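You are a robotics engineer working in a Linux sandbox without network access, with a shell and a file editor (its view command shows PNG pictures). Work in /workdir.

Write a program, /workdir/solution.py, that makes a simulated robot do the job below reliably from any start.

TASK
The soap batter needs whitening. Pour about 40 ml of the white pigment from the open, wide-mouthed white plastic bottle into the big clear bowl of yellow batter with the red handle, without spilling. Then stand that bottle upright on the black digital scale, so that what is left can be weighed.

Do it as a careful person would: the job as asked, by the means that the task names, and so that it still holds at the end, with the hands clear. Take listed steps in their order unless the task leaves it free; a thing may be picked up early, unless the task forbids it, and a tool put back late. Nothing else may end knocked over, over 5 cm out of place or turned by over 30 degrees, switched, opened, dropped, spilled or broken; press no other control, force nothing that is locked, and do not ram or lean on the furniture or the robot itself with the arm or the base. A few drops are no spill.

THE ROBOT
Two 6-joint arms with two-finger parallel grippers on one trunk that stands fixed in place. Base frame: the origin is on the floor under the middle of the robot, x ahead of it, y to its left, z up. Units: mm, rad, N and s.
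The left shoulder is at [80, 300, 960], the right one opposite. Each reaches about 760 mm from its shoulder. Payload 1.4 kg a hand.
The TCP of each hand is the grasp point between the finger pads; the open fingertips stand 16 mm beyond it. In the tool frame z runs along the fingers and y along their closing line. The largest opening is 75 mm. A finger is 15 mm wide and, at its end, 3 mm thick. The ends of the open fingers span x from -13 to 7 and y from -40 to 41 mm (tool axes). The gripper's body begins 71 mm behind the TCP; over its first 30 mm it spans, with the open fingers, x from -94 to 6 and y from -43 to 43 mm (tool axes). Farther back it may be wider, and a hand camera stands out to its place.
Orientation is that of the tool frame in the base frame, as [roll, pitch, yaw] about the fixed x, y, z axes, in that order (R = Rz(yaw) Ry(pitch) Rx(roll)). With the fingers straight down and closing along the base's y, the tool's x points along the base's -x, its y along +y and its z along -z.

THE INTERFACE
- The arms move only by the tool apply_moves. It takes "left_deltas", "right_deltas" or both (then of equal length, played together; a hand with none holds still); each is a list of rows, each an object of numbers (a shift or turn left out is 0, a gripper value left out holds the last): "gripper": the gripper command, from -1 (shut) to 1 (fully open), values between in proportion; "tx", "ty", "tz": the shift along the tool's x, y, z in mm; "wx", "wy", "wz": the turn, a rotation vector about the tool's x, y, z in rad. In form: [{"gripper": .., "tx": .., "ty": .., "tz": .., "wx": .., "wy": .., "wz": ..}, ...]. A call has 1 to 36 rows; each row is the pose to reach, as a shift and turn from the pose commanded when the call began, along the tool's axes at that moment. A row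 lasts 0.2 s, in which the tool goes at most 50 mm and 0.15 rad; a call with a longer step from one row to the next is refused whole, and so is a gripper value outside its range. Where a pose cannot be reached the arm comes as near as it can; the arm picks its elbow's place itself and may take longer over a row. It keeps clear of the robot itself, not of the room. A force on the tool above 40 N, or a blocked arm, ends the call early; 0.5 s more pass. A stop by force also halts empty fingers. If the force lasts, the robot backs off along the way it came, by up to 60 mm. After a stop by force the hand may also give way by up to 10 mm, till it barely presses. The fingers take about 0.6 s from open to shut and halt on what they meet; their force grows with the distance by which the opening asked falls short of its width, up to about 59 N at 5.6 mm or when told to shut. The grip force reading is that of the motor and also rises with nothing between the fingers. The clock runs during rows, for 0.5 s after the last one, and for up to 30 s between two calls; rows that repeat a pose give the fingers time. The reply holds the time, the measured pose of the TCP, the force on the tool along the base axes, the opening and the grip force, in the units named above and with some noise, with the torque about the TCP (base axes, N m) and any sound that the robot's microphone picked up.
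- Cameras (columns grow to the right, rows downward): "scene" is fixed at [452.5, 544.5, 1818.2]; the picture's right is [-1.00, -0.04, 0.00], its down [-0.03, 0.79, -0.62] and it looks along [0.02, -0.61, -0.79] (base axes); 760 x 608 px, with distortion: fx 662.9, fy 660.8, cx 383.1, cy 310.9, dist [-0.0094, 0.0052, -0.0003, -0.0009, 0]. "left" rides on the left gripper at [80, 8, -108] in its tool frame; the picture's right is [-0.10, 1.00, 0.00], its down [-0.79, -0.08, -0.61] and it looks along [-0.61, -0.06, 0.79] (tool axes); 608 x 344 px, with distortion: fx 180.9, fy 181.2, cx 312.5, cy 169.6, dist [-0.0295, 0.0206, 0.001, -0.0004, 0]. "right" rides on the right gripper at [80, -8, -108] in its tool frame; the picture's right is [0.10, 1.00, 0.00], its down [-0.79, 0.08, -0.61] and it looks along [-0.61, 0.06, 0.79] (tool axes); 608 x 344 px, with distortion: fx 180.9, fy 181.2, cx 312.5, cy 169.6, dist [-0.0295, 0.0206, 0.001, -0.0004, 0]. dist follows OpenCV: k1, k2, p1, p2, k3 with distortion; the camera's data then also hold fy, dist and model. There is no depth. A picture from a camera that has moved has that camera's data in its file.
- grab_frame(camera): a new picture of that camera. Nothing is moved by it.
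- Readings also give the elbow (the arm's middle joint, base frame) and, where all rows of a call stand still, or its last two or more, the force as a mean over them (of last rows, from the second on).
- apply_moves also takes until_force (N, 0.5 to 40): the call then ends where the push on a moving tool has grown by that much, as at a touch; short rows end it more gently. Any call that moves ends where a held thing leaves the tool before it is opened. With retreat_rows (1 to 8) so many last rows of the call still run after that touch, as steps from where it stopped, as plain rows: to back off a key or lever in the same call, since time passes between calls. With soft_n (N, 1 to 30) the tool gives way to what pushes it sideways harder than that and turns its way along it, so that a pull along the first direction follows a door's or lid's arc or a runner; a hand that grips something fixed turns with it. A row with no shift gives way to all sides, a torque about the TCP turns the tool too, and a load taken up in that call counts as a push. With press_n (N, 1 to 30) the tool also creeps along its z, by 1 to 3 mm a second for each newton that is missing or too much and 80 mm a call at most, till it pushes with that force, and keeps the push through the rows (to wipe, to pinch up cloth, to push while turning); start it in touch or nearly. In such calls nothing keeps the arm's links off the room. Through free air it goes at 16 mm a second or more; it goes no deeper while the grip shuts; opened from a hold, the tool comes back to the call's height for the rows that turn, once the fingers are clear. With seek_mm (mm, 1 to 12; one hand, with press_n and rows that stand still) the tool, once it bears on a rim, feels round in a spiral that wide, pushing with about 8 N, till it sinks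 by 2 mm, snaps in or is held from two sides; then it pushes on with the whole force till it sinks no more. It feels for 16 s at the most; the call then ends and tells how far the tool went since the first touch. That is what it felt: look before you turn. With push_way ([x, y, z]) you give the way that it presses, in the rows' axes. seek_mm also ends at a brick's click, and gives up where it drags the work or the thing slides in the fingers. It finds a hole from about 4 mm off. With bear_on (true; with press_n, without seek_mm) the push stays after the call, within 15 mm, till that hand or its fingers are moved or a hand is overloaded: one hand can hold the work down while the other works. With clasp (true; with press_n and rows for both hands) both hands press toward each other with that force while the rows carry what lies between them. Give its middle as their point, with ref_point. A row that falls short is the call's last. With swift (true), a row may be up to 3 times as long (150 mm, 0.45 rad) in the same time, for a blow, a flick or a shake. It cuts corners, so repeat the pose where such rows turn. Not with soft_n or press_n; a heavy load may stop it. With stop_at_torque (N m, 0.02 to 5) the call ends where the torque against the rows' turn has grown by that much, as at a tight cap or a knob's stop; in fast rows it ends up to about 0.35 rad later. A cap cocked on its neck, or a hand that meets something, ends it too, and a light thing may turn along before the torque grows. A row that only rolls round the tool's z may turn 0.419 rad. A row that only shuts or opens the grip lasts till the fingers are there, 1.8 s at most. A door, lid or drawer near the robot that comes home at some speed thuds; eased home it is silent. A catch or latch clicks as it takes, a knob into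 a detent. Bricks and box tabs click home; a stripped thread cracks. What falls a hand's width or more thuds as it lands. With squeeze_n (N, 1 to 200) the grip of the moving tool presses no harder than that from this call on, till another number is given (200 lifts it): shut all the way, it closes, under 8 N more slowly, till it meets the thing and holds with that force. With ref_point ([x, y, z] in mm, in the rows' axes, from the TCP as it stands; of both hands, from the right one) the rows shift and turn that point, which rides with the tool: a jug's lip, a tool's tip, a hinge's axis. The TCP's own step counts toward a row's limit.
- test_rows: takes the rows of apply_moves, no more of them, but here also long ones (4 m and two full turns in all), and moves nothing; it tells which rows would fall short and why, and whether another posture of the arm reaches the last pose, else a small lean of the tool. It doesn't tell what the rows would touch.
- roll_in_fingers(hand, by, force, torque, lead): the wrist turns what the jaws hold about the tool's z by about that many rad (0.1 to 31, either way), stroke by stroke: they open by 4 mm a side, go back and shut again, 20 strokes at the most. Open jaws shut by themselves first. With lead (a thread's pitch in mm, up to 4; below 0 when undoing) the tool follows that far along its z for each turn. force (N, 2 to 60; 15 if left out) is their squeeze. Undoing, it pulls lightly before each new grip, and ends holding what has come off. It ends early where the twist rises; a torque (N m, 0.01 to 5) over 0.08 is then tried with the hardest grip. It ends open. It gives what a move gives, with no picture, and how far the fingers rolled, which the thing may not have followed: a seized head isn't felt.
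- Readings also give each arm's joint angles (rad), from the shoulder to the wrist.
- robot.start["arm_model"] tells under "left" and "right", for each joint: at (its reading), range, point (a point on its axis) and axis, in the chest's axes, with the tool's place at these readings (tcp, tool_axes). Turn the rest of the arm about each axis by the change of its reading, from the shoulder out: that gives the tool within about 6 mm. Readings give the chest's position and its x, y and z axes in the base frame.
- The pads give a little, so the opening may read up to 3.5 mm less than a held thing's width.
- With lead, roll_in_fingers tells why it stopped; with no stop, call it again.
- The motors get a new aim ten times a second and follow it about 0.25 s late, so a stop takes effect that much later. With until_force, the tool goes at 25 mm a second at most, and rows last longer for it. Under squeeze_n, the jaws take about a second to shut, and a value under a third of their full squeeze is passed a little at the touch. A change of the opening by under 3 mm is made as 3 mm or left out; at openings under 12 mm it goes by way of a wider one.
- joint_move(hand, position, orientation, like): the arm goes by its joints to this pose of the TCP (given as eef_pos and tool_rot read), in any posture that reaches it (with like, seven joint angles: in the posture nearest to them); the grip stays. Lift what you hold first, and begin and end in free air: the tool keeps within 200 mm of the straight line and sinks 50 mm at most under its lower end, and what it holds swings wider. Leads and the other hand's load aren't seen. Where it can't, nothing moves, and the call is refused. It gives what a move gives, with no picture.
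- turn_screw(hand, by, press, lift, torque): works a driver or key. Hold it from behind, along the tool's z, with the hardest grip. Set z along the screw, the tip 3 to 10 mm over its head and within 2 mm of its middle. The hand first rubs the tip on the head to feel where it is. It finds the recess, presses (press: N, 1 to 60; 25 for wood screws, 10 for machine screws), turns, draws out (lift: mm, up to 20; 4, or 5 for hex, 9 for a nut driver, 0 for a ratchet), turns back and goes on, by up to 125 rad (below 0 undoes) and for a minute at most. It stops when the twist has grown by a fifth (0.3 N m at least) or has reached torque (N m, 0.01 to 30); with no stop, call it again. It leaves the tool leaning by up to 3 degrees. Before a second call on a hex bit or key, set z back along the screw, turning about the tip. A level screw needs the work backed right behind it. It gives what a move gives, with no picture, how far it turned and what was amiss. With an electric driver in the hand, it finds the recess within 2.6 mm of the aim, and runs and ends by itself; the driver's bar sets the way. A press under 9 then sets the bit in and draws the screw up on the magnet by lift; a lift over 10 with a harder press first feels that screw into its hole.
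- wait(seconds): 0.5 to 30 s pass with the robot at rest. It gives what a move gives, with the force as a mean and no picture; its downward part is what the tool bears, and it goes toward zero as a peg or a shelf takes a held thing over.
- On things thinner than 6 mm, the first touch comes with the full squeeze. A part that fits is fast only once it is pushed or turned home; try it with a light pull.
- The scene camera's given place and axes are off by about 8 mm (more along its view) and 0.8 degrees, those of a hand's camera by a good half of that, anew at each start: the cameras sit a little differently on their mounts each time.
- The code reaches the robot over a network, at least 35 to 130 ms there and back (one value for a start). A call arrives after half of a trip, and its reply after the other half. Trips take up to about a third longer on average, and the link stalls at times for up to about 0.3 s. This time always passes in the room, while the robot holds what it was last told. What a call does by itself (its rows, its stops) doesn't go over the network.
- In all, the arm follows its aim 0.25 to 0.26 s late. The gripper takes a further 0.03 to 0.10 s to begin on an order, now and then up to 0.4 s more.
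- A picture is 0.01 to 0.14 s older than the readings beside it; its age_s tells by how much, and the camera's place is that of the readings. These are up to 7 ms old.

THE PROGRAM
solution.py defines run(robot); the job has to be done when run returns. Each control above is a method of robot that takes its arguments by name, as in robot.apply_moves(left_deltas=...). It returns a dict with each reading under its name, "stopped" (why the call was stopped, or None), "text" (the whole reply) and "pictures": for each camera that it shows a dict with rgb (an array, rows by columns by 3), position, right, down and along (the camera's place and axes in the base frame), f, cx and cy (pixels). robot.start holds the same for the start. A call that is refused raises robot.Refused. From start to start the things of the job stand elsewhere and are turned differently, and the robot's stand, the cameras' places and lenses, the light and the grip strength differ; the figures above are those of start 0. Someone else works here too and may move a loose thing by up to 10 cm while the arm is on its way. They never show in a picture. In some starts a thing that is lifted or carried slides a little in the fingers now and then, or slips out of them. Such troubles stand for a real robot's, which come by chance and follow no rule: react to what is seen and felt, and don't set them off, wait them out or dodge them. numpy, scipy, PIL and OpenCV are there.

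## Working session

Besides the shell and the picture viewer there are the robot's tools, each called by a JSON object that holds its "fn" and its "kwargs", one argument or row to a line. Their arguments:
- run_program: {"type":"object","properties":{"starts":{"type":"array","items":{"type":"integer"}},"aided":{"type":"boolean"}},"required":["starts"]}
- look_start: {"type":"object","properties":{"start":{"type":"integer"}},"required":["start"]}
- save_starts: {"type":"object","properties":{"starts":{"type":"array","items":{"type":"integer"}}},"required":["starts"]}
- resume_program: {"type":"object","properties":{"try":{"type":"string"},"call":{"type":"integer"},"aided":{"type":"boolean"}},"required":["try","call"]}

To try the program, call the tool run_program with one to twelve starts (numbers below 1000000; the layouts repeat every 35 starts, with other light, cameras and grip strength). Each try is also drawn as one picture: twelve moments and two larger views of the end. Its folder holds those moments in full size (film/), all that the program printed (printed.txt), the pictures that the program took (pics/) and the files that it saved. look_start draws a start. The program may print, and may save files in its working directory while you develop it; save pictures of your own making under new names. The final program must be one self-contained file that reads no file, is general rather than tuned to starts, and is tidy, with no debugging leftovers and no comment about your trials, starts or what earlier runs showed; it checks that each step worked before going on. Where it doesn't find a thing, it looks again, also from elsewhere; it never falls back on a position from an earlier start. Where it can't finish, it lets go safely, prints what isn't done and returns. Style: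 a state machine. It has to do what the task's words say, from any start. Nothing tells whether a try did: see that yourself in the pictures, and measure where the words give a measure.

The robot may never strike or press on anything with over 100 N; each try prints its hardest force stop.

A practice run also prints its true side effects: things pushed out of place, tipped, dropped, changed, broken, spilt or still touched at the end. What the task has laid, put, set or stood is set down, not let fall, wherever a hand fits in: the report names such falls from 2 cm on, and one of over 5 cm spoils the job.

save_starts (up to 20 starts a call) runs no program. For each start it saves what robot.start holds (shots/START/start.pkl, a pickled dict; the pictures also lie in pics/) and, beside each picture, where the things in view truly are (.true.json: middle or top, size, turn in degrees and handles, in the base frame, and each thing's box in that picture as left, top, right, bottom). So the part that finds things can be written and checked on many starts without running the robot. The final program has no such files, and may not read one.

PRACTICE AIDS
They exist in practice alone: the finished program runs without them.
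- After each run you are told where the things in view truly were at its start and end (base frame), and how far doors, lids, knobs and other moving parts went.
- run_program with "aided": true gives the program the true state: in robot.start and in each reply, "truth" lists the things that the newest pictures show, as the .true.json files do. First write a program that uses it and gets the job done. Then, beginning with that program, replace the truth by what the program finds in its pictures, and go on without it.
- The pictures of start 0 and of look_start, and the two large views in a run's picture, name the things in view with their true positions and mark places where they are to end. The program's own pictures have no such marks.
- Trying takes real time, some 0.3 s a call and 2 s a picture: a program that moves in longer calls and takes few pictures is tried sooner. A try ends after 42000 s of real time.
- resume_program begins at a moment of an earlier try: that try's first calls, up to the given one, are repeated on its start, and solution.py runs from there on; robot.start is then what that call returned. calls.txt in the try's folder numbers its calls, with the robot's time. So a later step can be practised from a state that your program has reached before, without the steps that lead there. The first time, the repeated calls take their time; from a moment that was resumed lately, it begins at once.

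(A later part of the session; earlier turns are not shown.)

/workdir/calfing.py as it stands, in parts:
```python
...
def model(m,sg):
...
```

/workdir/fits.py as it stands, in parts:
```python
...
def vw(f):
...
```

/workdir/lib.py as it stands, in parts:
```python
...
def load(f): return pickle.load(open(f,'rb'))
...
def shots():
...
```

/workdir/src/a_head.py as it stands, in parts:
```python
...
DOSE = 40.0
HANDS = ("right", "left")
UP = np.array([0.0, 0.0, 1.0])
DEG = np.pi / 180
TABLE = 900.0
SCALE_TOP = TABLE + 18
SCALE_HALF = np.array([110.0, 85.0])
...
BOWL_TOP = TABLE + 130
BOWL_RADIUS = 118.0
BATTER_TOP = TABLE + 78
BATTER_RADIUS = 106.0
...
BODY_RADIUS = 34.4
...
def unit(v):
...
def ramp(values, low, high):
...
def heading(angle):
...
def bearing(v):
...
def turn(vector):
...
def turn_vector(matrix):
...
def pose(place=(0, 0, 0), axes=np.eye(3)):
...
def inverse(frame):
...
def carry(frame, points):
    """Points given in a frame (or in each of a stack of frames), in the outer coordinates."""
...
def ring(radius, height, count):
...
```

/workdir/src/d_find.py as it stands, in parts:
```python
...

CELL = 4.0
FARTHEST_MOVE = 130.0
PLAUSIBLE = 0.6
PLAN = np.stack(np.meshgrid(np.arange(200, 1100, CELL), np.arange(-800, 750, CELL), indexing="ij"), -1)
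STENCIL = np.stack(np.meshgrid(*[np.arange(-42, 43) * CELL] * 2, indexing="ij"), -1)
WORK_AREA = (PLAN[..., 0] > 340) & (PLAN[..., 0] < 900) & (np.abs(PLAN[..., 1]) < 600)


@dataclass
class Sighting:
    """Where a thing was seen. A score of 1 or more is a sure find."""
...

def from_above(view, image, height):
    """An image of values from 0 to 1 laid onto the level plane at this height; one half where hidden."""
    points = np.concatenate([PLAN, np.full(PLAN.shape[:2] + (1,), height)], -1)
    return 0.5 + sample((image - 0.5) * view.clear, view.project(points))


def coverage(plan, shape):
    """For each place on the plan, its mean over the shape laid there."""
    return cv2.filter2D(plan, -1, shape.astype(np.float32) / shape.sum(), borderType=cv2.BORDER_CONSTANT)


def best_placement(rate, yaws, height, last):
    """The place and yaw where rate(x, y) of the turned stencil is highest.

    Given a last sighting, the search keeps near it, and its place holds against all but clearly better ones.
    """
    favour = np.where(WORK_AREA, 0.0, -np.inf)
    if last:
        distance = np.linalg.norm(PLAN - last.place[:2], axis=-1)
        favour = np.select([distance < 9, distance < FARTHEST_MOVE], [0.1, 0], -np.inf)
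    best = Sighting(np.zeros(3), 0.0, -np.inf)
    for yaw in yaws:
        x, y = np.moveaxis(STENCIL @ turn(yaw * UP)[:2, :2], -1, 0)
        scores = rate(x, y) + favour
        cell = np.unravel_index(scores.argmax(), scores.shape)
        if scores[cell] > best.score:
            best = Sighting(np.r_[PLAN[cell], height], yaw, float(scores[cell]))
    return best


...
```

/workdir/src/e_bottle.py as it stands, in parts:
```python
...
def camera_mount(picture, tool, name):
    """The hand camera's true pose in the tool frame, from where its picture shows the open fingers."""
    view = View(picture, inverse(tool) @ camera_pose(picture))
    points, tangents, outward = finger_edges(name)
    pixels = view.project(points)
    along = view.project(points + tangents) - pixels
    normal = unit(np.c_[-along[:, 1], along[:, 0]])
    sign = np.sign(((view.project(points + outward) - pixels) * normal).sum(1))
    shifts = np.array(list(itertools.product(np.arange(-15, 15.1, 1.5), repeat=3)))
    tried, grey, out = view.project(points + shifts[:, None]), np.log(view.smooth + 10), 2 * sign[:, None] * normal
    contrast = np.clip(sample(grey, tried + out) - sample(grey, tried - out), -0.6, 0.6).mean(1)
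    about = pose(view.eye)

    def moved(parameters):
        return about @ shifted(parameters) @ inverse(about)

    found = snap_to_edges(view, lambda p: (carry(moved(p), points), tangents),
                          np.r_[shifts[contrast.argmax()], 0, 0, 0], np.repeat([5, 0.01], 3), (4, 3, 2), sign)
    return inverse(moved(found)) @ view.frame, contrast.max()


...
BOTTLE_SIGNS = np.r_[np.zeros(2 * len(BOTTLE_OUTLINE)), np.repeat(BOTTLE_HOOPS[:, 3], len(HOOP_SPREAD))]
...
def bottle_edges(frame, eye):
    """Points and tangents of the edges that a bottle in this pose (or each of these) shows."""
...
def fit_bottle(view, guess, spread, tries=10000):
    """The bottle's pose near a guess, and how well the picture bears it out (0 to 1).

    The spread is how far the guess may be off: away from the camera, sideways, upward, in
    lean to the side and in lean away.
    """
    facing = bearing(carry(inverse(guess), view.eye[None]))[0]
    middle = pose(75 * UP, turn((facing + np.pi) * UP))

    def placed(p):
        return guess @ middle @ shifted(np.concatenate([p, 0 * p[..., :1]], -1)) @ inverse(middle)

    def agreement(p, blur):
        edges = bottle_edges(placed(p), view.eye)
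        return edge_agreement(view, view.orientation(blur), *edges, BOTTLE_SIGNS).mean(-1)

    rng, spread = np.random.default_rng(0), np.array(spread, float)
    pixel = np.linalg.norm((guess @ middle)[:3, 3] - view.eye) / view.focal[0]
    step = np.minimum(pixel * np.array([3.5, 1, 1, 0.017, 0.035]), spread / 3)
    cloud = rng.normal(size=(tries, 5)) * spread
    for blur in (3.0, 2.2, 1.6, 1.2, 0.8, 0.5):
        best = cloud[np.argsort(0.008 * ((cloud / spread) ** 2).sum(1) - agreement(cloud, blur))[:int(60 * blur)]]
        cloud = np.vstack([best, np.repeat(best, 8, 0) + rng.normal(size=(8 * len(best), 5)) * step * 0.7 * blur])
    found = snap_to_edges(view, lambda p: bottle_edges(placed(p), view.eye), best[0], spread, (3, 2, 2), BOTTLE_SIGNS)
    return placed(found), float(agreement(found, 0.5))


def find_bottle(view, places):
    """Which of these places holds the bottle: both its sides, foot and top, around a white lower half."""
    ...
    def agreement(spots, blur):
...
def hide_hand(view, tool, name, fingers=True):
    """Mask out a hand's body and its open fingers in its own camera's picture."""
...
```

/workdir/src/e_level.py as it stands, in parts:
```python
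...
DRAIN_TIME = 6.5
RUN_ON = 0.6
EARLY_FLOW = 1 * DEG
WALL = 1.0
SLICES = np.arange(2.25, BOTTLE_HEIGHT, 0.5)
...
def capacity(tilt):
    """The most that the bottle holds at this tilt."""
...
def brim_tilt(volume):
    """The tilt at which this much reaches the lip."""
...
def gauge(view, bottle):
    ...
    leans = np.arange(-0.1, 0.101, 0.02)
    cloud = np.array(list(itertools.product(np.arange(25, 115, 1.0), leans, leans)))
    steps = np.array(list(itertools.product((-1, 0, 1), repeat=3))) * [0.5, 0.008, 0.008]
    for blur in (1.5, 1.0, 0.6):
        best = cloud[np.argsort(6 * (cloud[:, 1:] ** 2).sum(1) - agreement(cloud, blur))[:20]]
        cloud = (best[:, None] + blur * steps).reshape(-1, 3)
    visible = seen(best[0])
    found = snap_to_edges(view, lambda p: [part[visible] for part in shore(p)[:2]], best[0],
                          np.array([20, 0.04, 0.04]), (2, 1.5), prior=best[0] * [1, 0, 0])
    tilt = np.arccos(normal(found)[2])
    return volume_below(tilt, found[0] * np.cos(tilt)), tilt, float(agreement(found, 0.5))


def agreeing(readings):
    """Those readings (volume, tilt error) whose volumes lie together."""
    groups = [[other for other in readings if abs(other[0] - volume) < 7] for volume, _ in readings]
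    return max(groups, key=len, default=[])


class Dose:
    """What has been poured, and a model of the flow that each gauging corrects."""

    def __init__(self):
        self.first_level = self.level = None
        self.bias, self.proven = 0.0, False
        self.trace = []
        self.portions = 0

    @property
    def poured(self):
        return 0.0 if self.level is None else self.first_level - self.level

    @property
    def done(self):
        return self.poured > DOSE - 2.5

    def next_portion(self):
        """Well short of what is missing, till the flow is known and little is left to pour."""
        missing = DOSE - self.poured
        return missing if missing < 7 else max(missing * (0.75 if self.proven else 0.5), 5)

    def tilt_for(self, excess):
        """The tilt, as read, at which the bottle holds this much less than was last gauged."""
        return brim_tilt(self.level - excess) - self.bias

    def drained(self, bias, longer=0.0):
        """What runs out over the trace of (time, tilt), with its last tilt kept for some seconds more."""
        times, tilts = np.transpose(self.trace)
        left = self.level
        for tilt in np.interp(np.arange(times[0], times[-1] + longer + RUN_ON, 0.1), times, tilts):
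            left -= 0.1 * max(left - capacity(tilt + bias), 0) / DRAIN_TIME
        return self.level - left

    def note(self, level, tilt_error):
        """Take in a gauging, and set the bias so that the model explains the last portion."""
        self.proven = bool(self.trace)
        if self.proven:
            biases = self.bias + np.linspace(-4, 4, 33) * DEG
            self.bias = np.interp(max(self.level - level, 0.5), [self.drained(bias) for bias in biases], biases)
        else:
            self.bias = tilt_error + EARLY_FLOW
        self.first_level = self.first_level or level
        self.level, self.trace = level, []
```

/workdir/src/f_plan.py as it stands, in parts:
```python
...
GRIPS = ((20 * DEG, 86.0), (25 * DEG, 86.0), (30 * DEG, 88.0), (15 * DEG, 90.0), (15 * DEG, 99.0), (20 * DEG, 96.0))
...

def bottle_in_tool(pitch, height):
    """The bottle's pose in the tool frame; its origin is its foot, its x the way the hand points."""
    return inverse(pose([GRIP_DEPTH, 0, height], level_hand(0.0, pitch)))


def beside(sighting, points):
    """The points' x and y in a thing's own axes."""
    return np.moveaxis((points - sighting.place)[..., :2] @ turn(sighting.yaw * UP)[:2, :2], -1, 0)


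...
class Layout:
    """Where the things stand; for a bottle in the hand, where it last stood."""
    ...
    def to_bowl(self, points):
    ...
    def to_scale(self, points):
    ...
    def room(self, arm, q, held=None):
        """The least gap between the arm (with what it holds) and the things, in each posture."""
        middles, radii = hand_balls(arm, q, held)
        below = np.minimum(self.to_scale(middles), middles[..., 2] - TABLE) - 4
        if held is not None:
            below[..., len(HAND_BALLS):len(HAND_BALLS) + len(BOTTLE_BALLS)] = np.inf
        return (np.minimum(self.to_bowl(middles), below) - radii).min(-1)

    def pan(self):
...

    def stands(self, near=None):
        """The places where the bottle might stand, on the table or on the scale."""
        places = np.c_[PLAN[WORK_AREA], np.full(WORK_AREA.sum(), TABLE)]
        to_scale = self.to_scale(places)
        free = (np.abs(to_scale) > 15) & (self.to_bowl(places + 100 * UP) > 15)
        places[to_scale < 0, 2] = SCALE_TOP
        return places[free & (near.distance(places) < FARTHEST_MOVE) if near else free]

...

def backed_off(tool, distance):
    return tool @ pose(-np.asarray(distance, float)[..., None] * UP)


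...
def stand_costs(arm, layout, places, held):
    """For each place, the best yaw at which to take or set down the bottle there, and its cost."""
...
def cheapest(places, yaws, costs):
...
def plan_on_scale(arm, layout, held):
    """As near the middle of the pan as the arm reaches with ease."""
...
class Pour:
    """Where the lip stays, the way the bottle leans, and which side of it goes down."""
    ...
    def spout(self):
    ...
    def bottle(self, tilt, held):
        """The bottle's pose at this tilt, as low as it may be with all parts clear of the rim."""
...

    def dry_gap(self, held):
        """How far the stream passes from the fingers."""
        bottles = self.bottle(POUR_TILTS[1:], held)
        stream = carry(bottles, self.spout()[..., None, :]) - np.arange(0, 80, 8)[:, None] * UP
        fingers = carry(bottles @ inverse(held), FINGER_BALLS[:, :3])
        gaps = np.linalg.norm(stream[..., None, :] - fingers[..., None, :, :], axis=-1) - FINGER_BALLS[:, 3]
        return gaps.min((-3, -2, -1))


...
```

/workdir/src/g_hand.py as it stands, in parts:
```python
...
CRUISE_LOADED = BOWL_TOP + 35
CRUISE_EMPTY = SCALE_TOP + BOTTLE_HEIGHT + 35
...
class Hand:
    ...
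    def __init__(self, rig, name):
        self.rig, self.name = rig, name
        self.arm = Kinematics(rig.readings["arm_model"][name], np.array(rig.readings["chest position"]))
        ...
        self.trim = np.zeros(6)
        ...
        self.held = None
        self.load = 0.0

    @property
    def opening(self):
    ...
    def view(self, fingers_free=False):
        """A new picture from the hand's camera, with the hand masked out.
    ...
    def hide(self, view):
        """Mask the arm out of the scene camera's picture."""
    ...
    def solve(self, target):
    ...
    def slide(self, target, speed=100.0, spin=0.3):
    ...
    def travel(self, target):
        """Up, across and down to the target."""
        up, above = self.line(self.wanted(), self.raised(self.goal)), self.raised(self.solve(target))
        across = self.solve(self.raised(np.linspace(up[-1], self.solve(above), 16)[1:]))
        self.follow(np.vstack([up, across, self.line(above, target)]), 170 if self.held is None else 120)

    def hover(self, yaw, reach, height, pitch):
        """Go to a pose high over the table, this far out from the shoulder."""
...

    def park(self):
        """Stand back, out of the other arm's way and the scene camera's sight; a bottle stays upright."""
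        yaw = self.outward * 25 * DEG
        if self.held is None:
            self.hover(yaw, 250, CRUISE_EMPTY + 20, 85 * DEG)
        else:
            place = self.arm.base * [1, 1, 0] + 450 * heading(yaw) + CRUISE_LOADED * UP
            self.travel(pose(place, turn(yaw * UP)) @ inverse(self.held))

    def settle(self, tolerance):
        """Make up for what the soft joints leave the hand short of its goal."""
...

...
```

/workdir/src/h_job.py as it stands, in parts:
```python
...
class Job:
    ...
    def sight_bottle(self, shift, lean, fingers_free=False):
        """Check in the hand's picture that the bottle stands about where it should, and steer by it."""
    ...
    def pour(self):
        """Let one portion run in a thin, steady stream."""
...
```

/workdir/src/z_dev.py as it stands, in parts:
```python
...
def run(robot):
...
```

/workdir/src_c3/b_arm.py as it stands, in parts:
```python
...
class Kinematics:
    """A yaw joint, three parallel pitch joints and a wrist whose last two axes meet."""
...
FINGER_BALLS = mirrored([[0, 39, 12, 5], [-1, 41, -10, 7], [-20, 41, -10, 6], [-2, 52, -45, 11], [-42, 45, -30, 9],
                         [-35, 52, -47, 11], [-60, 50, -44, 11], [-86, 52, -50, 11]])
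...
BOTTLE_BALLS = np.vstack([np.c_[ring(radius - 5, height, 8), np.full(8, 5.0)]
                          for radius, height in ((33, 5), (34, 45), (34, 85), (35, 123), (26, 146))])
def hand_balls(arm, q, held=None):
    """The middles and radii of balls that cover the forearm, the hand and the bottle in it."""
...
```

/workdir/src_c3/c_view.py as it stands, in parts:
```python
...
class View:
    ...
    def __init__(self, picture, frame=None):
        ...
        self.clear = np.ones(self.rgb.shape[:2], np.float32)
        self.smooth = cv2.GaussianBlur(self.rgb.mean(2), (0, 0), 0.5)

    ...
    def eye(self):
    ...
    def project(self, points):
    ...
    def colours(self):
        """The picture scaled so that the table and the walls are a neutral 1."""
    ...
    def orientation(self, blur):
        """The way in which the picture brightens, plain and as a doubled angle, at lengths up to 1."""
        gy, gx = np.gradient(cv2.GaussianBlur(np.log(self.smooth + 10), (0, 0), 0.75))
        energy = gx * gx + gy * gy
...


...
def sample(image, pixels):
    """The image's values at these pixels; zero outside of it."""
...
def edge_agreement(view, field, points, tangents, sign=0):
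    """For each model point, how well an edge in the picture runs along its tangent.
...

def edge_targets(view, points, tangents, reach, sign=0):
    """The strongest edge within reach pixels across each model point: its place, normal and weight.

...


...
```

```bash
cd /workdir; cp -r src src_c4; python3 - <<'E'
import re
def sub(f,a,b,n=1):
    s=open(f).read(); assert s.count(a)>=1,(f,a); open(f,'w').write(s.replace(a,b) if n==0 else s.replace(a,b,n))
def cut(f,a,b,new):
    s=open(f).read(); i=s.index(a); j=s.index(b,i) if b else len(s); open(f,'w').write(s[:i]+new+s[j:])
f='src/c_view.py'
sub(f,'self.smooth = cv2.GaussianBlur(self.rgb.mean(2), (0, 0), 0.5)','self.grey = np.log(cv2.GaussianBlur(self.rgb.mean(2), (0, 0), 0.5) + 10)')
sub(f,'cv2.GaussianBlur(np.log(self.smooth + 10), (0, 0), 0.75)','cv2.GaussianBlur(self.grey, (0, 0), 0.75)')
cut(f,'def edge_targets',None,'''def edge_targets(view, points, tangents, reach, sign):
    """The middle of the contrast within reach pixels across each model point: its place, normal and weight.

    The sign is that of edge_agreement.
    """
    pixels = view.project(points)
    along = unit(view.project(points + tangents) - pixels)
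    normal = np.c_[-along[:, 1], along[:, 0]]
    shifts = np.arange(-reach - 0.5, reach + 0.51, 0.25)[:, None]
    x, y = np.moveaxis(pixels + shifts[..., None] * normal + np.arange(-2, 3)[:, None, None, None] * along, -1, 0)
    profile = map_coordinates(view.grey, [y, x], order=3, mode="nearest", prefilter=False).mean(0)
    slope, shifts = 100 * (profile[4:] - profile[:-4]), shifts[2:-2]
    slope = np.where(sign == 0, np.abs(slope), np.maximum(slope * sign, 0))
    mass = (slope * np.cos(shifts / reach * np.pi / 2)) ** 2
    targets = pixels + ((mass * shifts).sum(0) / (mass.sum(0) + 1e-6))[:, None] * normal
    return targets, normal, ramp(np.log1p(slope.max(0)), 0.4, 1.6) * (sample(view.clear, targets) > 0.99)


def snap_to_edges(view, model, start, spread, reach, sign=0, prior=0):
    """The parameters with which model(parameters) = (points, tangents) lies on the picture's edges."""
    found = np.array(start, float)
    for _ in range(8):
        targets, normal, weight = edge_targets(view, *model(found), reach, sign)

        def misfit(parameters):
            across = ((view.project(model(parameters)[0]) - targets) * normal).sum(1)
            return np.r_[weight * across / (0.1 * reach), (parameters - prior) / spread / 2]

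        found = least_squares(misfit, found, x_scale=spread, loss="soft_l1", max_nfev=4).x
    return found


''')
f='src/e_bottle.py'
sub(f,'tried, grey, out = view.project(points + shifts[:, None]), np.log(view.smooth + 10), 2 * sign[:, None] * normal','tried, out = view.project(points + shifts[:, None]), 2 * sign[:, None] * normal')
sub(f,'sample(grey, tried + out) - sample(grey, tried - out)','sample(view.grey, tried + out) - sample(view.grey, tried - out)')
sub(f,'(4, 3, 2), sign)','3, sign)')
sub(f,'''    found = snap_to_edges(view, lambda p: bottle_edges(placed(p), view.eye), best[0], spread, (3, 2, 2), BOTTLE_SIGNS)
    return placed(found), float(agreement(found, 0.5))''','''    found = snap_to_edges(view, lambda p: bottle_edges(placed(p), view.eye), best[0], spread,
                          np.clip(3 / pixel, 2, 4), BOTTLE_SIGNS)
    return placed(found), float(agreement(found, 0.5))''')
sub('src/e_level.py','(2, 1.5), prior','2.5, prior')
E
cat > t_cmp.py <<'E'
__name__='x'; exec(open('fits.py').read())
old={}; 
for f in sorted(glob.glob('src_c4/[a-e]*.py')): exec(open(f).read(),old)
for r in sorted(glob.glob('runs/01[78]*')):
    fs=sorted(glob.glob(r+'/*sight_bottle.pkl'),key=lambda f:int(os.path.basename(f).split('_')[0]))[:4]; out=[]
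    for i,f in enumerate(fs):
        d,v,ft=vw(f); hide_hand(v,d['tool'],d['hand'])
        if i<2:
            t=pose(-d['offset'])@pose(d['tool'][:3,3],d['skew'].T@d['tool'][:3,:3]); a=camera_mount(d['P'],t,d['hand'])[0]; b=old['camera_mount'](d['P'],t,d['hand'])[0]
            e=inverse(a)@b; tcp=carry(inverse(a),np.zeros((1,3)))-carry(inverse(b),np.zeros((1,3))); out.append('M%s %.1f'%(tcp[0].round(1),np.linalg.norm(turn_vector(e[:3,:3]))/DEG))
        sh,le=[(30,.05),(13,.05),(6,.03),(5,.03)][i]
        F,s=fit_bottle(v,ft['guess'],[sh,sh,min(sh,15),le,le]); D=inverse(ft['F']@pose(85*UP))@F@pose(85*UP); Y=turn(bearing(carry(inverse(F),v.eye[None]))[0]*UP+np.pi*UP)
        out.append('%.2f/%.2f %s %s'%(s,ft['s'],(D[:3,3]@Y).round(1),(turn_vector(D[:3,:3])@Y/DEG)[:2].round(1)))
    print(r[-2:],' | '.join(out))
E
python3 t_cmp.py
```

```text
45 M[ 0.1  0.4 -0.3] 0.4 | 0.65/0.63 [ 1.9  0.2 -2.3] [-0.3  0.2] | M[ 0.1  0.4 -0.1] 0.3 | 0.74/0.72 [-0.2  0.   0.4] [-0.   1.1] | 0.73/0.72 [0.  0.  0.4] [-0.1  1.3] | 0.64/0.64 [-0.2 -0.2  0. ] [-0.2  0.4]
35 M[-0.1  0.7 -0.5] 0.8 | 0.58/0.57 [-0.3 -0.2 -0.1] [ 0.4 -0.3] | M[-0.   0.5 -0.2] 0.6 | 0.55/0.54 [ 0.4 -0.1 -0. ] [-0.1  0.3] | 0.60/0.59 [-0.1  0.  -0.3] [0.1 0.4] | 0.51/0.49 [ 0.7 -0.   0.8] [-0.2  0.1]
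36 M[-0.2  0.4 -0.5] 1.0 | 0.65/0.63 [ 0.1  0.2 -0.7] [ 0.2 -0.6] | M[ 0.1  0.5 -0.3] 0.5 | 0.69/0.66 [ 2.7  0.1 -1.3] [-0.2  1.6] | 0.62/0.62 [-0.2 -0.1 -0.6] [-0.1  0.8] | 0.63/0.61 [ 1.5 -0.   0.3] [-0.1 -0.8]
37 M[ 0.   0.3 -0.1] 0.3 | 0.67/0.68 [-1.8  0.2  1.3] [-0.  -0.8] | M[ 0.1  0.2 -0.2] 0.6 | 0.75/0.76 [-2.1 -0.1 -1. ] [ 0.  -0.3] | 0.71/0.72 [-0.3  0.1 -0.3] [0.1 0.7] | 0.60/0.61 [-0.5 -0.1  0. ] [-0.   1.1]
38 M[ 0.   0.3 -0.2] 0.3 | 0.65/0.64 [ 0.1 -0.  -0.3] [ 0.  -0.2] | M[0.  0.3 0. ] 0.3 | 0.65/0.64 [ 0.4  0.  -0.2] [-0.1 -0.7] | 0.54/0.54 [0.8 0.1 0.1] [0.  0.1] | 0.50/0.51 [0.6 0.1 0.4] [-0.1  0.2]
39 M[ 0.1  0.5 -0.3] 0.5 | 0.59/0.58 [ 0.1  0.2 -0.5] [ 0.2 -0.3] | M[ 0.1  0.4 -0.2] 0.5 | 0.65/0.64 [-0.1  0.  -0.4] [ 0.3 -0.4] | 0.63/0.64 [-0.4  0.2 -0.3] [0.2 0.1] | 0.57/0.60 [-1.9  0.  -0.7] [-0.3  0.6]
41 M[ 0.   0.3 -0.1] 0.3 | 0.63/0.61 [ 1.9  0.  -1.5] [-0.1  0.4] | M[ 0.   0.2 -0. ] 0.2 | 0.50/0.52 [-0.7  0.1 -0.5] [0.2 0.4] | 0.56/0.56 [-0.  -0.  -0.1] [-0.1  0.1] | 0.54/0.55 [-1.9 -0.  -0.8] [0.7 1.2]
42 M[-0.   0.3 -0.2] 0.4 | 0.54/0.54 [-0.5  0.1  0. ] [-0.3 -0.8] | M[-0.   0.3 -0.1] 0.3 | 0.62/0.64 [-0.7  0.2 -0.6] [0.4 0.8] | 0.59/0.58 [1.3 0.2 0.4] [ 0.4 -0.9] | 0.56/0.57 [-0.9 -0.3 -0.3] [0.  0.4]
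44 M[ 0.1  0.5 -0.3] 0.6 | 0.57/0.57 [-2.5 -0.1  1.8] [-0.2 -0.8] | M[ 0.1  0.4 -0.1] 0.4 | 0.74/0.74 [-0.4  0.2 -0.5] [ 0.2 -0. ] | 0.60/0.60 [ 0.1  0.  -0.2] [ 0.1 -0.1] | 0.47/0.47 [0.6 0.2 0.6] [0.2 0.6]
```

{"fn": "save_starts", "kwargs": {
  "starts": [70,71,72,73,74,75,76,77,78,79,80,81,82,83,84,85,86,87,88,89]
}}

```text
shots/70: start.pkl, pics/000_scene.true.json, pics/000_right.true.json, pics/000_left.true.json
shots/71: start.pkl, pics/000_scene.true.json, pics/000_right.true.json, pics/000_left.true.json
shots/72: start.pkl, pics/000_scene.true.json, pics/000_right.true.json, pics/000_left.true.json
shots/73: start.pkl, pics/000_scene.true.json, pics/000_right.true.json, pics/000_left.true.json
shots/74: start.pkl, pics/000_scene.true.json, pics/000_right.true.json, pics/000_left.true.json
shots/75: start.pkl, pics/000_scene.true.json, pics/000_right.true.json, pics/000_left.true.json
shots/76: start.pkl, pics/000_scene.true.json, pics/000_right.true.json, pics/000_left.true.json
shots/77: start.pkl, pics/000_scene.true.json, pics/000_right.true.json, pics/000_left.true.json
shots/78: start.pkl, pics/000_scene.true.json, pics/000_right.true.json, pics/000_left.true.json
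shots/79: start.pkl, pics/000_scene.true.json, pics/000_right.true.json, pics/000_left.true.json
shots/80: start.pkl, pics/000_scene.true.json, pics/000_right.true.json, pics/000_left.true.json
shots/81: start.pkl, pics/000_scene.true.json, pics/000_right.true.json, pics/000_left.true.json
shots/82: start.pkl, pics/000_scene.true.json, pics/000_right.true.json, pics/000_left.true.json
shots/83: start.pkl, pics/000_scene.true.json, pics/000_right.true.json, pics/000_left.true.json
shots/84: start.pkl, pics/000_scene.true.json, pics/000_right.true.json, pics/000_left.true.json
shots/85: start.pkl, pics/000_scene.true.json, pics/000_right.true.json, pics/000_left.true.json
shots/86: start.pkl, pics/000_scene.true.json, pics/000_right.true.json, pics/000_left.true.json
shots/87: start.pkl, pics/000_scene.true.json, pics/000_right.true.json, pics/000_left.true.json
shots/88: start.pkl, pics/000_scene.true.json, pics/000_right.true.json, pics/000_left.true.json
shots/89: start.pkl, pics/000_scene.true.json, pics/000_right.true.json, pics/000_left.true.json
```

{"fn": "save_starts", "kwargs": {
  "starts": [105,106,107,108,109,110,111,112,113,114,115,116,117,118,119,120,121,122,123,124]
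}}

```text
shots/105: start.pkl, pics/000_scene.true.json, pics/000_right.true.json, pics/000_left.true.json
shots/106: start.pkl, pics/000_scene.true.json, pics/000_right.true.json, pics/000_left.true.json
shots/107: start.pkl, pics/000_scene.true.json, pics/000_right.true.json, pics/000_left.true.json
shots/108: start.pkl, pics/000_scene.true.json, pics/000_right.true.json, pics/000_left.true.json
shots/109: start.pkl, pics/000_scene.true.json, pics/000_right.true.json, pics/000_left.true.json
shots/110: start.pkl, pics/000_scene.true.json, pics/000_right.true.json, pics/000_left.true.json
shots/111: start.pkl, pics/000_scene.true.json, pics/000_right.true.json, pics/000_left.true.json
shots/112: start.pkl, pics/000_scene.true.json, pics/000_right.true.json, pics/000_left.true.json
shots/113: start.pkl, pics/000_scene.true.json, pics/000_right.true.json, pics/000_left.true.json
shots/114: start.pkl, pics/000_scene.true.json, pics/000_right.true.json, pics/000_left.true.json
shots/115: start.pkl, pics/000_scene.true.json, pics/000_right.true.json, pics/000_left.true.json
shots/116: start.pkl, pics/000_scene.true.json, pics/000_right.true.json, pics/000_left.true.json
shots/117: start.pkl, pics/000_scene.true.json, pics/000_right.true.json, pics/000_left.true.json
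shots/118: start.pkl, pics/000_scene.true.json, pics/000_right.true.json, pics/000_left.true.json
shots/119: start.pkl, pics/000_scene.true.json, pics/000_right.true.json, pics/000_left.true.json
shots/120: start.pkl, pics/000_scene.true.json, pics/000_right.true.json, pics/000_left.true.json
shots/121: start.pkl, pics/000_scene.true.json, pics/000_right.true.json, pics/000_left.true.json
shots/122: start.pkl, pics/000_scene.true.json, pics/000_right.true.json, pics/000_left.true.json
shots/123: start.pkl, pics/000_scene.true.json, pics/000_right.true.json, pics/000_left.true.json
shots/124: start.pkl, pics/000_scene.true.json, pics/000_right.true.json, pics/000_left.true.json
```

{"fn": "save_starts", "kwargs": {
  "starts": [140,141,142,143,144,145,146,147,148,149,150,151,152,153,154,155,156,157,158,159]
}}

```text
shots/140: start.pkl, pics/000_scene.true.json, pics/000_right.true.json, pics/000_left.true.json
shots/141: start.pkl, pics/000_scene.true.json, pics/000_right.true.json, pics/000_left.true.json
shots/142: start.pkl, pics/000_scene.true.json, pics/000_right.true.json, pics/000_left.true.json
shots/143: start.pkl, pics/000_scene.true.json, pics/000_right.true.json, pics/000_left.true.json
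shots/144: start.pkl, pics/000_scene.true.json, pics/000_right.true.json, pics/000_left.true.json
shots/145: start.pkl, pics/000_scene.true.json, pics/000_right.true.json, pics/000_left.true.json
shots/146: start.pkl, pics/000_scene.true.json, pics/000_right.true.json, pics/000_left.true.json
shots/147: start.pkl, pics/000_scene.true.json, pics/000_right.true.json, pics/000_left.true.json
shots/148: start.pkl, pics/000_scene.true.json, pics/000_right.true.json, pics/000_left.true.json
shots/149: start.pkl, pics/000_scene.true.json, pics/000_right.true.json, pics/000_left.true.json
shots/150: start.pkl, pics/000_scene.true.json, pics/000_right.true.json, pics/000_left.true.json
shots/151: start.pkl, pics/000_scene.true.json, pics/000_right.true.json, pics/000_left.true.json
shots/152: start.pkl, pics/000_scene.true.json, pics/000_right.true.json, pics/000_left.true.json
shots/153: start.pkl, pics/000_scene.true.json, pics/000_right.true.json, pics/000_left.true.json
shots/154: start.pkl, pics/000_scene.true.json, pics/000_right.true.json, pics/000_left.true.json
shots/155: start.pkl, pics/000_scene.true.json, pics/000_right.true.json, pics/000_left.true.json
shots/156: start.pkl, pics/000_scene.true.json, pics/000_right.true.json, pics/000_left.true.json
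shots/157: start.pkl, pics/000_scene.true.json, pics/000_right.true.json, pics/000_left.true.json
shots/158: start.pkl, pics/000_scene.true.json, pics/000_right.true.json, pics/000_left.true.json
shots/159: start.pkl, pics/000_scene.true.json, pics/000_right.true.json, pics/000_left.true.json
```

```bash
cd /workdir; cat > ed.py <<'E'
def sub(f,a,b,n=1):
    s=open(f).read(); assert s.count(a)>=1,(f,a); open(f,'w').write(s.replace(a,b) if n==0 else s.replace(a,b,n))
def cut(f,a,b,new):
    s=open(f).read(); i=s.index(a); j=s.index(b,i) if b else len(s); open(f,'w').write(s[:i]+new+s[j:])
E
python3 - <<'E'
from ed import *
f='src/d_find.py'
cut(f,'CELL = 4.0','@dataclass','''CELL = 4.0
FARTHEST_MOVE = 130.0
PLAUSIBLE = 0.6
STENCIL = np.stack(np.meshgrid(*[np.arange(-42, 43) * CELL] * 2, indexing="ij"), -1)
WORK_AREA = np.array([[340, -600], [900, 600]])


''')
cut(f,'def from_above','def coverage','''def search_area(last, height):
    """A level grid of places around a last sighting, or over the whole work area, with a margin.

    Also gives what each place adds to a score: the last place holds against all but clearly better ones.
    """
    low, high = last.place[:2] + [[-FARTHEST_MOVE], [FARTHEST_MOVE]] if last else WORK_AREA
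    cells = [np.arange(a // CELL - 42, b // CELL + 43) * CELL for a, b in zip(low, high)]
    places = np.stack(np.meshgrid(*cells, height, indexing="ij"), -1)[:, :, 0]
    if last:
        distance = last.distance(places)
        return places, np.select([distance < 9, distance < FARTHEST_MOVE], [0.3, 0], -np.inf)
    return places, np.where(((places[..., :2] > low) & (places[..., :2] < high)).all(-1), 0, -np.inf)


def from_above(view, image, places):
    """An image of values from 0 to 1 laid onto these places; one half where they are hidden."""
    return 0.5 + sample((image - 0.5) * view.clear, view.project(places))


''')
cut(f,'def best_placement',None,'''def best_placement(rate, places, favour):
    """The place and yaw where rate(x, y) of the turned stencil is highest."""
    best = Sighting(np.zeros(3), 0.0, -np.inf)
    for yaw in np.arange(0, 360, 5) * DEG:
        scores = rate(*np.moveaxis(STENCIL @ turn(yaw * UP)[:2, :2], -1, 0)) + favour
        cell = np.unravel_index(scores.argmax(), scores.shape)
        if scores[cell] > best.score:
            best = Sighting(places[cell], yaw, float(scores[cell]))
    return best


def find_bowl(view, last=None):
    """The middle of the rim and the way to the spout: a yellow disc with a red band beside it."""
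    places, favour = search_area(last, BOWL_TOP)
    r, g, b = np.moveaxis(view.colours() + 0.05, -1, 0)
    yellow = ramp((np.minimum(r, g) - b - 0.7 * np.abs(r - g)) / r, 0.03, 0.22)
    red = ramp((r - g - np.abs(g - b)) / r, 0.04, 0.2)
    batter, handle = from_above(view, yellow, places - (BOWL_TOP - BATTER_TOP) * UP), from_above(view, red, places)
    radius = np.linalg.norm(STENCIL, axis=-1)
    disc = coverage(batter, radius < BATTER_RADIUS) - coverage(batter, abs(radius - BATTER_RADIUS - 14) < 12)

    def rate(x, y):
        band = (x < 0) & (radius > BOWL_RADIUS - 2) & (radius < 153) & (abs(y) < 77)
        around = (x < 0) & (radius > BOWL_RADIUS - 2) & (radius < 167) & (abs(y) < 93) & ~band
        return disc + coverage(handle, band) - coverage(handle, around)

    return best_placement(rate, places, favour)


def find_scale(view, last=None):
    """The middle of the scale and the way from its display: a dark slab with a green window."""
    places, favour = search_area(last, SCALE_TOP)
    r, g, b = np.moveaxis(view.colours() + 0.05, -1, 0)
    dark = from_above(view, ramp(-g, -0.65, -0.4), places)
    green = from_above(view, ramp((g - np.maximum(r, b)) / g, 0.01, 0.06) * ramp(g, 0.4, 0.6), places)

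    def rate(x, y):
        inset = np.minimum(SCALE_HALF[0] - abs(x), SCALE_HALF[1] - abs(y))
        window = (abs(x + 86) < 12) & (abs(y) < 30)
        slab = coverage(dark, (inset > 0) & ~window) + coverage(dark, (inset > 0) & (inset < 12))
        surround = coverage(dark, (inset < -6) & (inset > -30))
        return slab - 2 * surround + 2 * coverage(green, window) - 1

    return best_placement(rate, places, favour)


''')
f='src/f_plan.py'
cut(f,'GRIPS =','def bottle_in_tool','''GRIPS = ((20 * DEG, 84.0), (25 * DEG, 86.0), (15 * DEG, 88.0), (15 * DEG, 98.0), (20 * DEG, 94.0))
GRIP_DEPTH = 1.0
LIKELY_SLIDE = np.array([4 * DEG, 3.0])
STEEPEST_GRIP, HIGHEST_GRIP = 40 * DEG, 110.0
STANDOFF = 110.0
POUR_TILTS = np.array([30, 65, 84]) * DEG
REGRASP_COST = 4.0


''')
sub(f,'''def beside(''','''def overslid(held):
    """Whether the bottle has slid too far in the fingers to pour from it."""
    grip = inverse(held)
    return -grip[2, 2] > np.sin(STEEPEST_GRIP) or grip[2, 3] > HIGHEST_GRIP


def beside(''')
sub(f,'''        """The least gap between the arm (with what it holds) and the things, in each posture."""
        middles, radii = hand_balls(arm, q, held)
        below = np.minimum(self.to_scale(middles), middles[..., 2] - TABLE) - 4
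''','''        """The least gap between the arm (with what it holds) and the things, in each posture.

        Heights are known better than places, so that a gap to what lies below counts for more.
        """
        middles, radii = hand_balls(arm, q, held)
        below = 1.6 * (np.minimum(self.to_scale(middles), middles[..., 2] - TABLE) - radii - 5)
''')
sub(f,'return (np.minimum(self.to_bowl(middles), below) - radii).min(-1)','return np.minimum(self.to_bowl(middles) - radii, below).min(-1)')
cut(f,'    def stands(self','def backed_off','''    def stands(self):
        """The places where the bottle might stand, on the table or on the scale."""
        places, favour = search_area(self.bottle, TABLE)
        places = places[np.isfinite(favour) & (self.to_bowl(places + 100 * UP) > 15)]
        if self.scale:
            places[self.to_scale(places + 15 * UP) < 0, 2] = SCALE_TOP
        return places

    def spare_spots(self):
        """Where the bottle last stood, and spots on the table between the bowl and the scale."""
        corners = np.array(list(itertools.product((-1, 1), (-1, 1), [0]))) * [*SCALE_HALF, 0]
        known = np.vstack([carry(pose(self.scale.place, turn(self.scale.yaw * UP)), corners),
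                           self.bowl.place + ring(BOWL_RADIUS - 25, 0, 12)])
        hull = cv2.convexHull(known[:, :2].astype(np.float32))
        spots = np.vstack([self.bottle.place] + [spot for spot in search_area(None, TABLE)[0][::4, ::4].reshape(-1, 3)
                                                 if cv2.pointPolygonTest(hull, spot[:2].tolist(), False) > 0])
        gaps = np.minimum(self.to_scale(spots), self.to_bowl(spots + 120 * UP)) - BODY_RADIUS
        return spots[np.r_[gaps[0] > 8, gaps[1:] > 22]]

    def seen_in(self, view, holding):
        """The layout that a picture shows, with each thing sought near its last place, if it has one."""
        seen = replace(self, bowl=find_bowl(view, self.bowl))
        if not holding:
            seen.bottle = find_bottle(view, seen.stands())
            view.hide(carry(pose(seen.bottle.place), BOTTLE_BALLS[:, :3]), margin=4)
        return replace(seen, scale=find_scale(view, self.scale))


''')
cut(f,'    def dry_gap',None,'''    def trial(self, arm, held):
        """The arm's strain, by how much it falls short, and how far the stream passes from the fingers."""
        bottles = self.bottle(POUR_TILTS, held)
        tools = bottles @ inverse(held)
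        q, miss = arm.solve(tools)
        stream = carry(bottles, self.spout()[..., None, :]) - np.arange(0, 80, 8)[:, None] * UP
        fingers = carry(tools, FINGER_BALLS[:, :3])
        gaps = np.linalg.norm(stream[..., None, :] - fingers[..., None, :, :], axis=-1) - FINGER_BALLS[:, 3]
        return arm.strain(q).max(-1), miss.max(-1), gaps[..., 1:, :, :].min((-3, -2, -1))

    def still_suits(self, arm, held):
        _, miss, gap = self.trial(arm, held)
        return miss < 20 and gap > 8 and not overslid(held)


def plan_pour(arm, layout, held):
    """The pour that is in easy reach, lands mid-bowl and keeps the stream off the fingers."""
    offsets = np.vstack([np.zeros((1, 3)), ring(22, 0, 8), ring(44, 0, 12)])
    sides = np.array([-65, -58, -50, -42, 42, 50, 58, 65]) * DEG
    swings = np.arange(-45, 46, 15) * DEG
    index, side, swing = (a.ravel() for a in np.meshgrid(np.arange(len(offsets)), sides, swings))
    way = bearing(layout.bowl.place - arm.base) + swing + side
    lips = layout.bowl.place + offsets[index] - 12 * heading(way)
    strain, miss, gap = Pour(lips[:, None], way[:, None], side[:, None]).trial(arm, held)
    costs = (strain + miss / 8 + (np.linalg.norm(offsets[index], axis=1) / 44) ** 2 + 0.4 * swing ** 2
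             + 2 * ramp(-gap, -28, -12) ** 2 + 0.6 * (abs(side) - 65 * DEG) ** 2)
    costs[(miss > 12) | (gap < 12) | overslid(held)] = np.inf
    best = costs.argmin()
    return Pour(lips[best], way[best], side[best], costs[best])


def plan_next(arm, layout, held, dosed):
    return (plan_on_scale if dosed else plan_pour)(arm, layout, held)


def plan_aside(giver, takers, layout, held, dosed):
    """Where to set the bottle down so that one of the takers, if any, can grasp it anew and go on."""
    places = layout.spare_spots()
    yaws, costs = stand_costs(giver.arm, layout, places, held)
    onward = [taker.handicap + stand_costs(taker.arm, layout, places, bottle_in_tool(*grip))[1]
              + plan_next(taker.arm, layout, bottle_in_tool(*grip + LIKELY_SLIDE), dosed).cost
              for taker in takers for grip in GRIPS[::2]]
    return cheapest(places, yaws, costs + REGRASP_COST + np.min(onward or [0], 0))


def plan_pick(hands, layout, dosed):
    """The hand, grip and yaw with which the rest of the job goes best, or None."""
    options = []
    for hand, grip in itertools.product(hands, GRIPS):
        held, slid = bottle_in_tool(*grip), bottle_in_tool(*grip + LIKELY_SLIDE)
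        yaws, costs = stand_costs(hand.arm, layout, layout.bottle.place[None], held)
        if np.isfinite(costs[0]):
            rest = min(plan_on_scale(hand.arm, layout, slid).cost, REGRASP_COST + 1)
            if not dosed:
                rest += min(plan_pour(hand.arm, layout, slid).cost, REGRASP_COST + 3)
            oddness = 25 * (grip[0] - GRIPS[0][0]) ** 2 + (grip[1] - GRIPS[0][1]) / 15
            options.append((hand.handicap + costs[0] + rest + oddness, hand, held, yaws[0]))
    return min(options, key=lambda option: option[0])[1:] if options else None


''')
f='src/e_level.py'
sub(f,'''RUN_ON = 0.6
EARLY_FLOW = 1 * DEG
''','''RUN_ON = 1.3
MOST_PORTIONS = 12
''')
sub(f,'volume) < 7]','volume) < 5]')
cut(f,'class Dose',None,'''class Dose:
    """What has been poured, and a model of the flow that each gauging corrects.

    The head, which is what stands above the lip, drains at a rate in proportion to itself.
    """

    def __init__(self):
        self.first_level = self.level = self.expected = None
        self.tilt_error, self.extra_head = 0.0, 6.0
        self.portions = 0

    @property
    def poured(self):
        return 0.0 if self.level is None else self.first_level - self.level

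    @property
    def done(self):
        return self.poured > DOSE - 3 or self.portions >= MOST_PORTIONS

    def next_portion(self):
        """Well short of what is missing, till little is left to pour."""
        missing = DOSE - self.poured
        return missing if missing < 17 else 0.68 * missing

    def tilt_for(self, head):
        return brim_tilt(self.level + self.extra_head - head) - self.tilt_error

    def head_at(self, tilt):
        return max(self.level + self.extra_head - capacity(tilt + self.tilt_error), 1.0)

    @staticmethod
    def pause_for(portion, head):
        """How long to stay tilted, besides the time that tilting to and fro lets it run."""
        return -DRAIN_TIME * np.log(1 - min(portion / head, 0.75)) - RUN_ON

    def expect(self, head, pause):
        self.expected = head * (1 - np.exp(-(pause + RUN_ON) / DRAIN_TIME))
        self.portions += 1

    def note(self, level, tilt_error):
        """Take in a gauging. Unless the bottle has slid meanwhile, it tells how far the model was off."""
        if self.expected is not None and abs(tilt_error - self.tilt_error) < 0.7 * DEG:
            self.extra_head += np.clip(self.level - level - self.expected, -15, 15)
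        self.first_level = self.first_level or level
        self.level, self.tilt_error, self.expected = level, tilt_error, None


''')
f='src/g_hand.py'
sub(f,'''        self.load = 0.0

    @property''','''        self.load = self.handicap = 0.0

    @property''')
sub(f,'''        """Up, across and down to the target."""
''','''        """Up, across and down to the target."""
        if np.abs(self.solve(target) - self.goal).max() < 0.01:
            return
''')
cut(f,'    def park(self)','    def settle','''    def park(self):
        """Swing aside, out of the other arm's way and the scene camera's sight; a bottle stays upright."""
        if self.held is None:
            self.hover(self.outward * 70 * DEG, 230, CRUISE_EMPTY + 20, 85 * DEG)
        else:
            yaw = self.outward * 15 * DEG
            place = self.arm.base * [1, 1, 0] + 450 * heading(yaw) + CRUISE_LOADED * UP
            self.travel(pose(place, turn(yaw * UP)) @ inverse(self.held))

''')
E
python3 - <<'E'
import pickle
s=pickle.load(open('/workdir/shots/0/start.pkl','rb'))
print(s['arm_model']['left']['range'],s['arm_model']['right']['range'])
E
cat > t_plan.py <<'E'
exec(open('lib.py').read())
from types import SimpleNamespace as NS
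def sim(hands,L,slide=(0,0),pourslide=(0,0)):
    out=[];dosed=False
    for k in range(6):
        p=plan_pick(hands,L,dosed)
        if p is None: return out+['NOPICK']
        h,held,yaw=p; a=h.arm; pitch=np.arcsin(-inverse(held)[2,2]); ht=inverse(held)[2,3]
        out.append(f"{h.name[0].upper()}{pitch/DEG:.0f}/{ht:.0f} sw{(yaw-bearing(L.bottle.place-a.base))/DEG:.0f} c{stand_costs(a,L,L.bottle.place[None],held)[1][0]:.1f}")
        pitch+=slide[0]*DEG; ht+=slide[1]; held=bottle_in_tool(pitch,ht)
        while 1:
            P=plan_next(a,L,held,dosed)
            if P.cost>REGRASP_COST:
                h.handicap+=1
                H=plan_aside(h,hands,L,held,dosed)
                if H.cost<P.cost: out.append(f"relay({H.place[:2]} c{H.cost:.1f})"); L.bottle=Sighting(H.place,0,1); break
            if np.isinf(P.cost): return out+['NOWAY']
            if dosed: return out+[f"scale(off{np.linalg.norm(P.place-L.pan()):.0f} c{P.cost:.1f})"]
            dosed=True; out.append(f"pour(s{P.side/DEG:.0f} off{np.linalg.norm(P.lip+12*heading(P.way)-L.bowl.place):.0f} gap{P.trial(a,held)[2]:.0f} c{P.cost:.1f})")
            held=bottle_in_tool(pitch+pourslide[0]*DEG,ht+pourslide[1])
    return out+['LOOP']
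def mkhands(s): return [NS(name=h,handicap=0.,arm=Kinematics(s['arm_model'][h],np.array(s['chest position']))) for h in HANDS]
if __name__=='__main__':
  for i,s,T in shots():
    if i>=20: break
    L=Layout(Sighting(*T['bowl'],1),Sighting(*T['scale'],1),Sighting(T['bottle'][0],0,1)); t0=time.time()
    print(i,*sim(mkhands(s),L,(3,2),(5,3)),'%.1fs'%(time.time()-t0))
E
python3 t_plan.py
```

```text
[[-2.58309, 3.01942], [-1.53589, 2.05949], [0.0, 0.0], [0.03491, 3.05433], [-1.53589, 1.53589], [0.03491, 3.10669], [-2.05949, 2.05949]] [[-2.58309, 3.01942], [-1.53589, 2.05949], [0.0, 0.0], [0.03491, 3.05433], [-1.53589, 1.53589], [0.03491, 3.10669], [-2.05949, 2.05949]]
0 L15/88 sw20 c0.9 pour(s65 off44 gap24 c1.8) scale(off0 c0.0) 0.6s
1 R20/84 sw-25 c0.1 pour(s-50 off0 gap30 c0.1) scale(off0 c0.4) 0.5s
2 R20/84 sw0 c0.0 pour(s-58 off0 gap25 c0.1) scale(off24 c3.0) 0.5s
3 R15/88 sw-45 c3.7 pour(s-65 off44 gap24 c1.5) scale(off0 c0.2) 0.3s
4 R20/84 sw0 c0.0 pour(s58 off0 gap25 c0.1) scale(off0 c0.0) 0.5s
5 R15/88 sw-5 c0.5 pour(s65 off0 gap24 c0.3) scale(off16 c1.6) 0.5s
6 R20/84 sw-5 c0.2 pour(s58 off22 gap25 c0.7) relay([508.  80.] c4.0) L20/84 sw0 c0.0 scale(off0 c0.0) 2.1s
7 R15/88 sw-15 c1.4 pour(s-58 off0 gap28 c0.0) relay([508. -16.] c4.0) L20/84 sw0 c0.0 scale(off0 c0.0) 2.1s
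8 R20/84 sw0 c0.0 pour(s-58 off0 gap25 c0.2) scale(off0 c0.0) 0.5s
9 L20/84 sw20 c0.0 relay([524.  32.] c6.7) R15/88 sw0 c0.5 pour(s-65 off44 gap24 c1.8) relay([524.  32.] c5.0) L20/84 sw0 c0.0 scale(off0 c0.0) 3.5s
10 R20/94 sw-45 c1.1 pour(s-50 off0 gap28 c0.1) scale(off0 c0.5) 0.5s
11 R20/84 sw0 c0.0 pour(s-50 off0 gap30 c0.1) scale(off0 c0.0) 0.6s
12 R15/88 sw-5 c0.5 pour(s-65 off0 gap24 c0.2) scale(off16 c1.6) 0.6s
13 R20/84 sw0 c0.0 pour(s-58 off0 gap25 c0.2) scale(off0 c0.4) 0.6s
14 R15/88 sw0 c0.5 pour(s65 off22 gap24 c0.5) scale(off0 c0.2) 0.5s
15 R15/88 sw0 c0.5 pour(s65 off0 gap24 c0.2) scale(off16 c1.6) 0.6s
16 R15/88 sw0 c0.5 pour(s-65 off0 gap24 c0.1) relay([460.  80.] c4.0) L20/84 sw0 c0.0 scale(off0 c0.0) 2.7s
17 R15/88 sw0 c0.5 pour(s-58 off0 gap28 c0.1) scale(off8 c0.9) 0.5s
18 R15/88 sw0 c0.5 pour(s65 off22 gap24 c0.5) relay([476.  64.] c4.0) L20/84 sw0 c0.0 scale(off0 c0.0) 1.3s
19 R20/84 sw-25 c0.1 pour(s-58 off0 gap25 c0.4) scale(off0 c0.4) 0.5s
```

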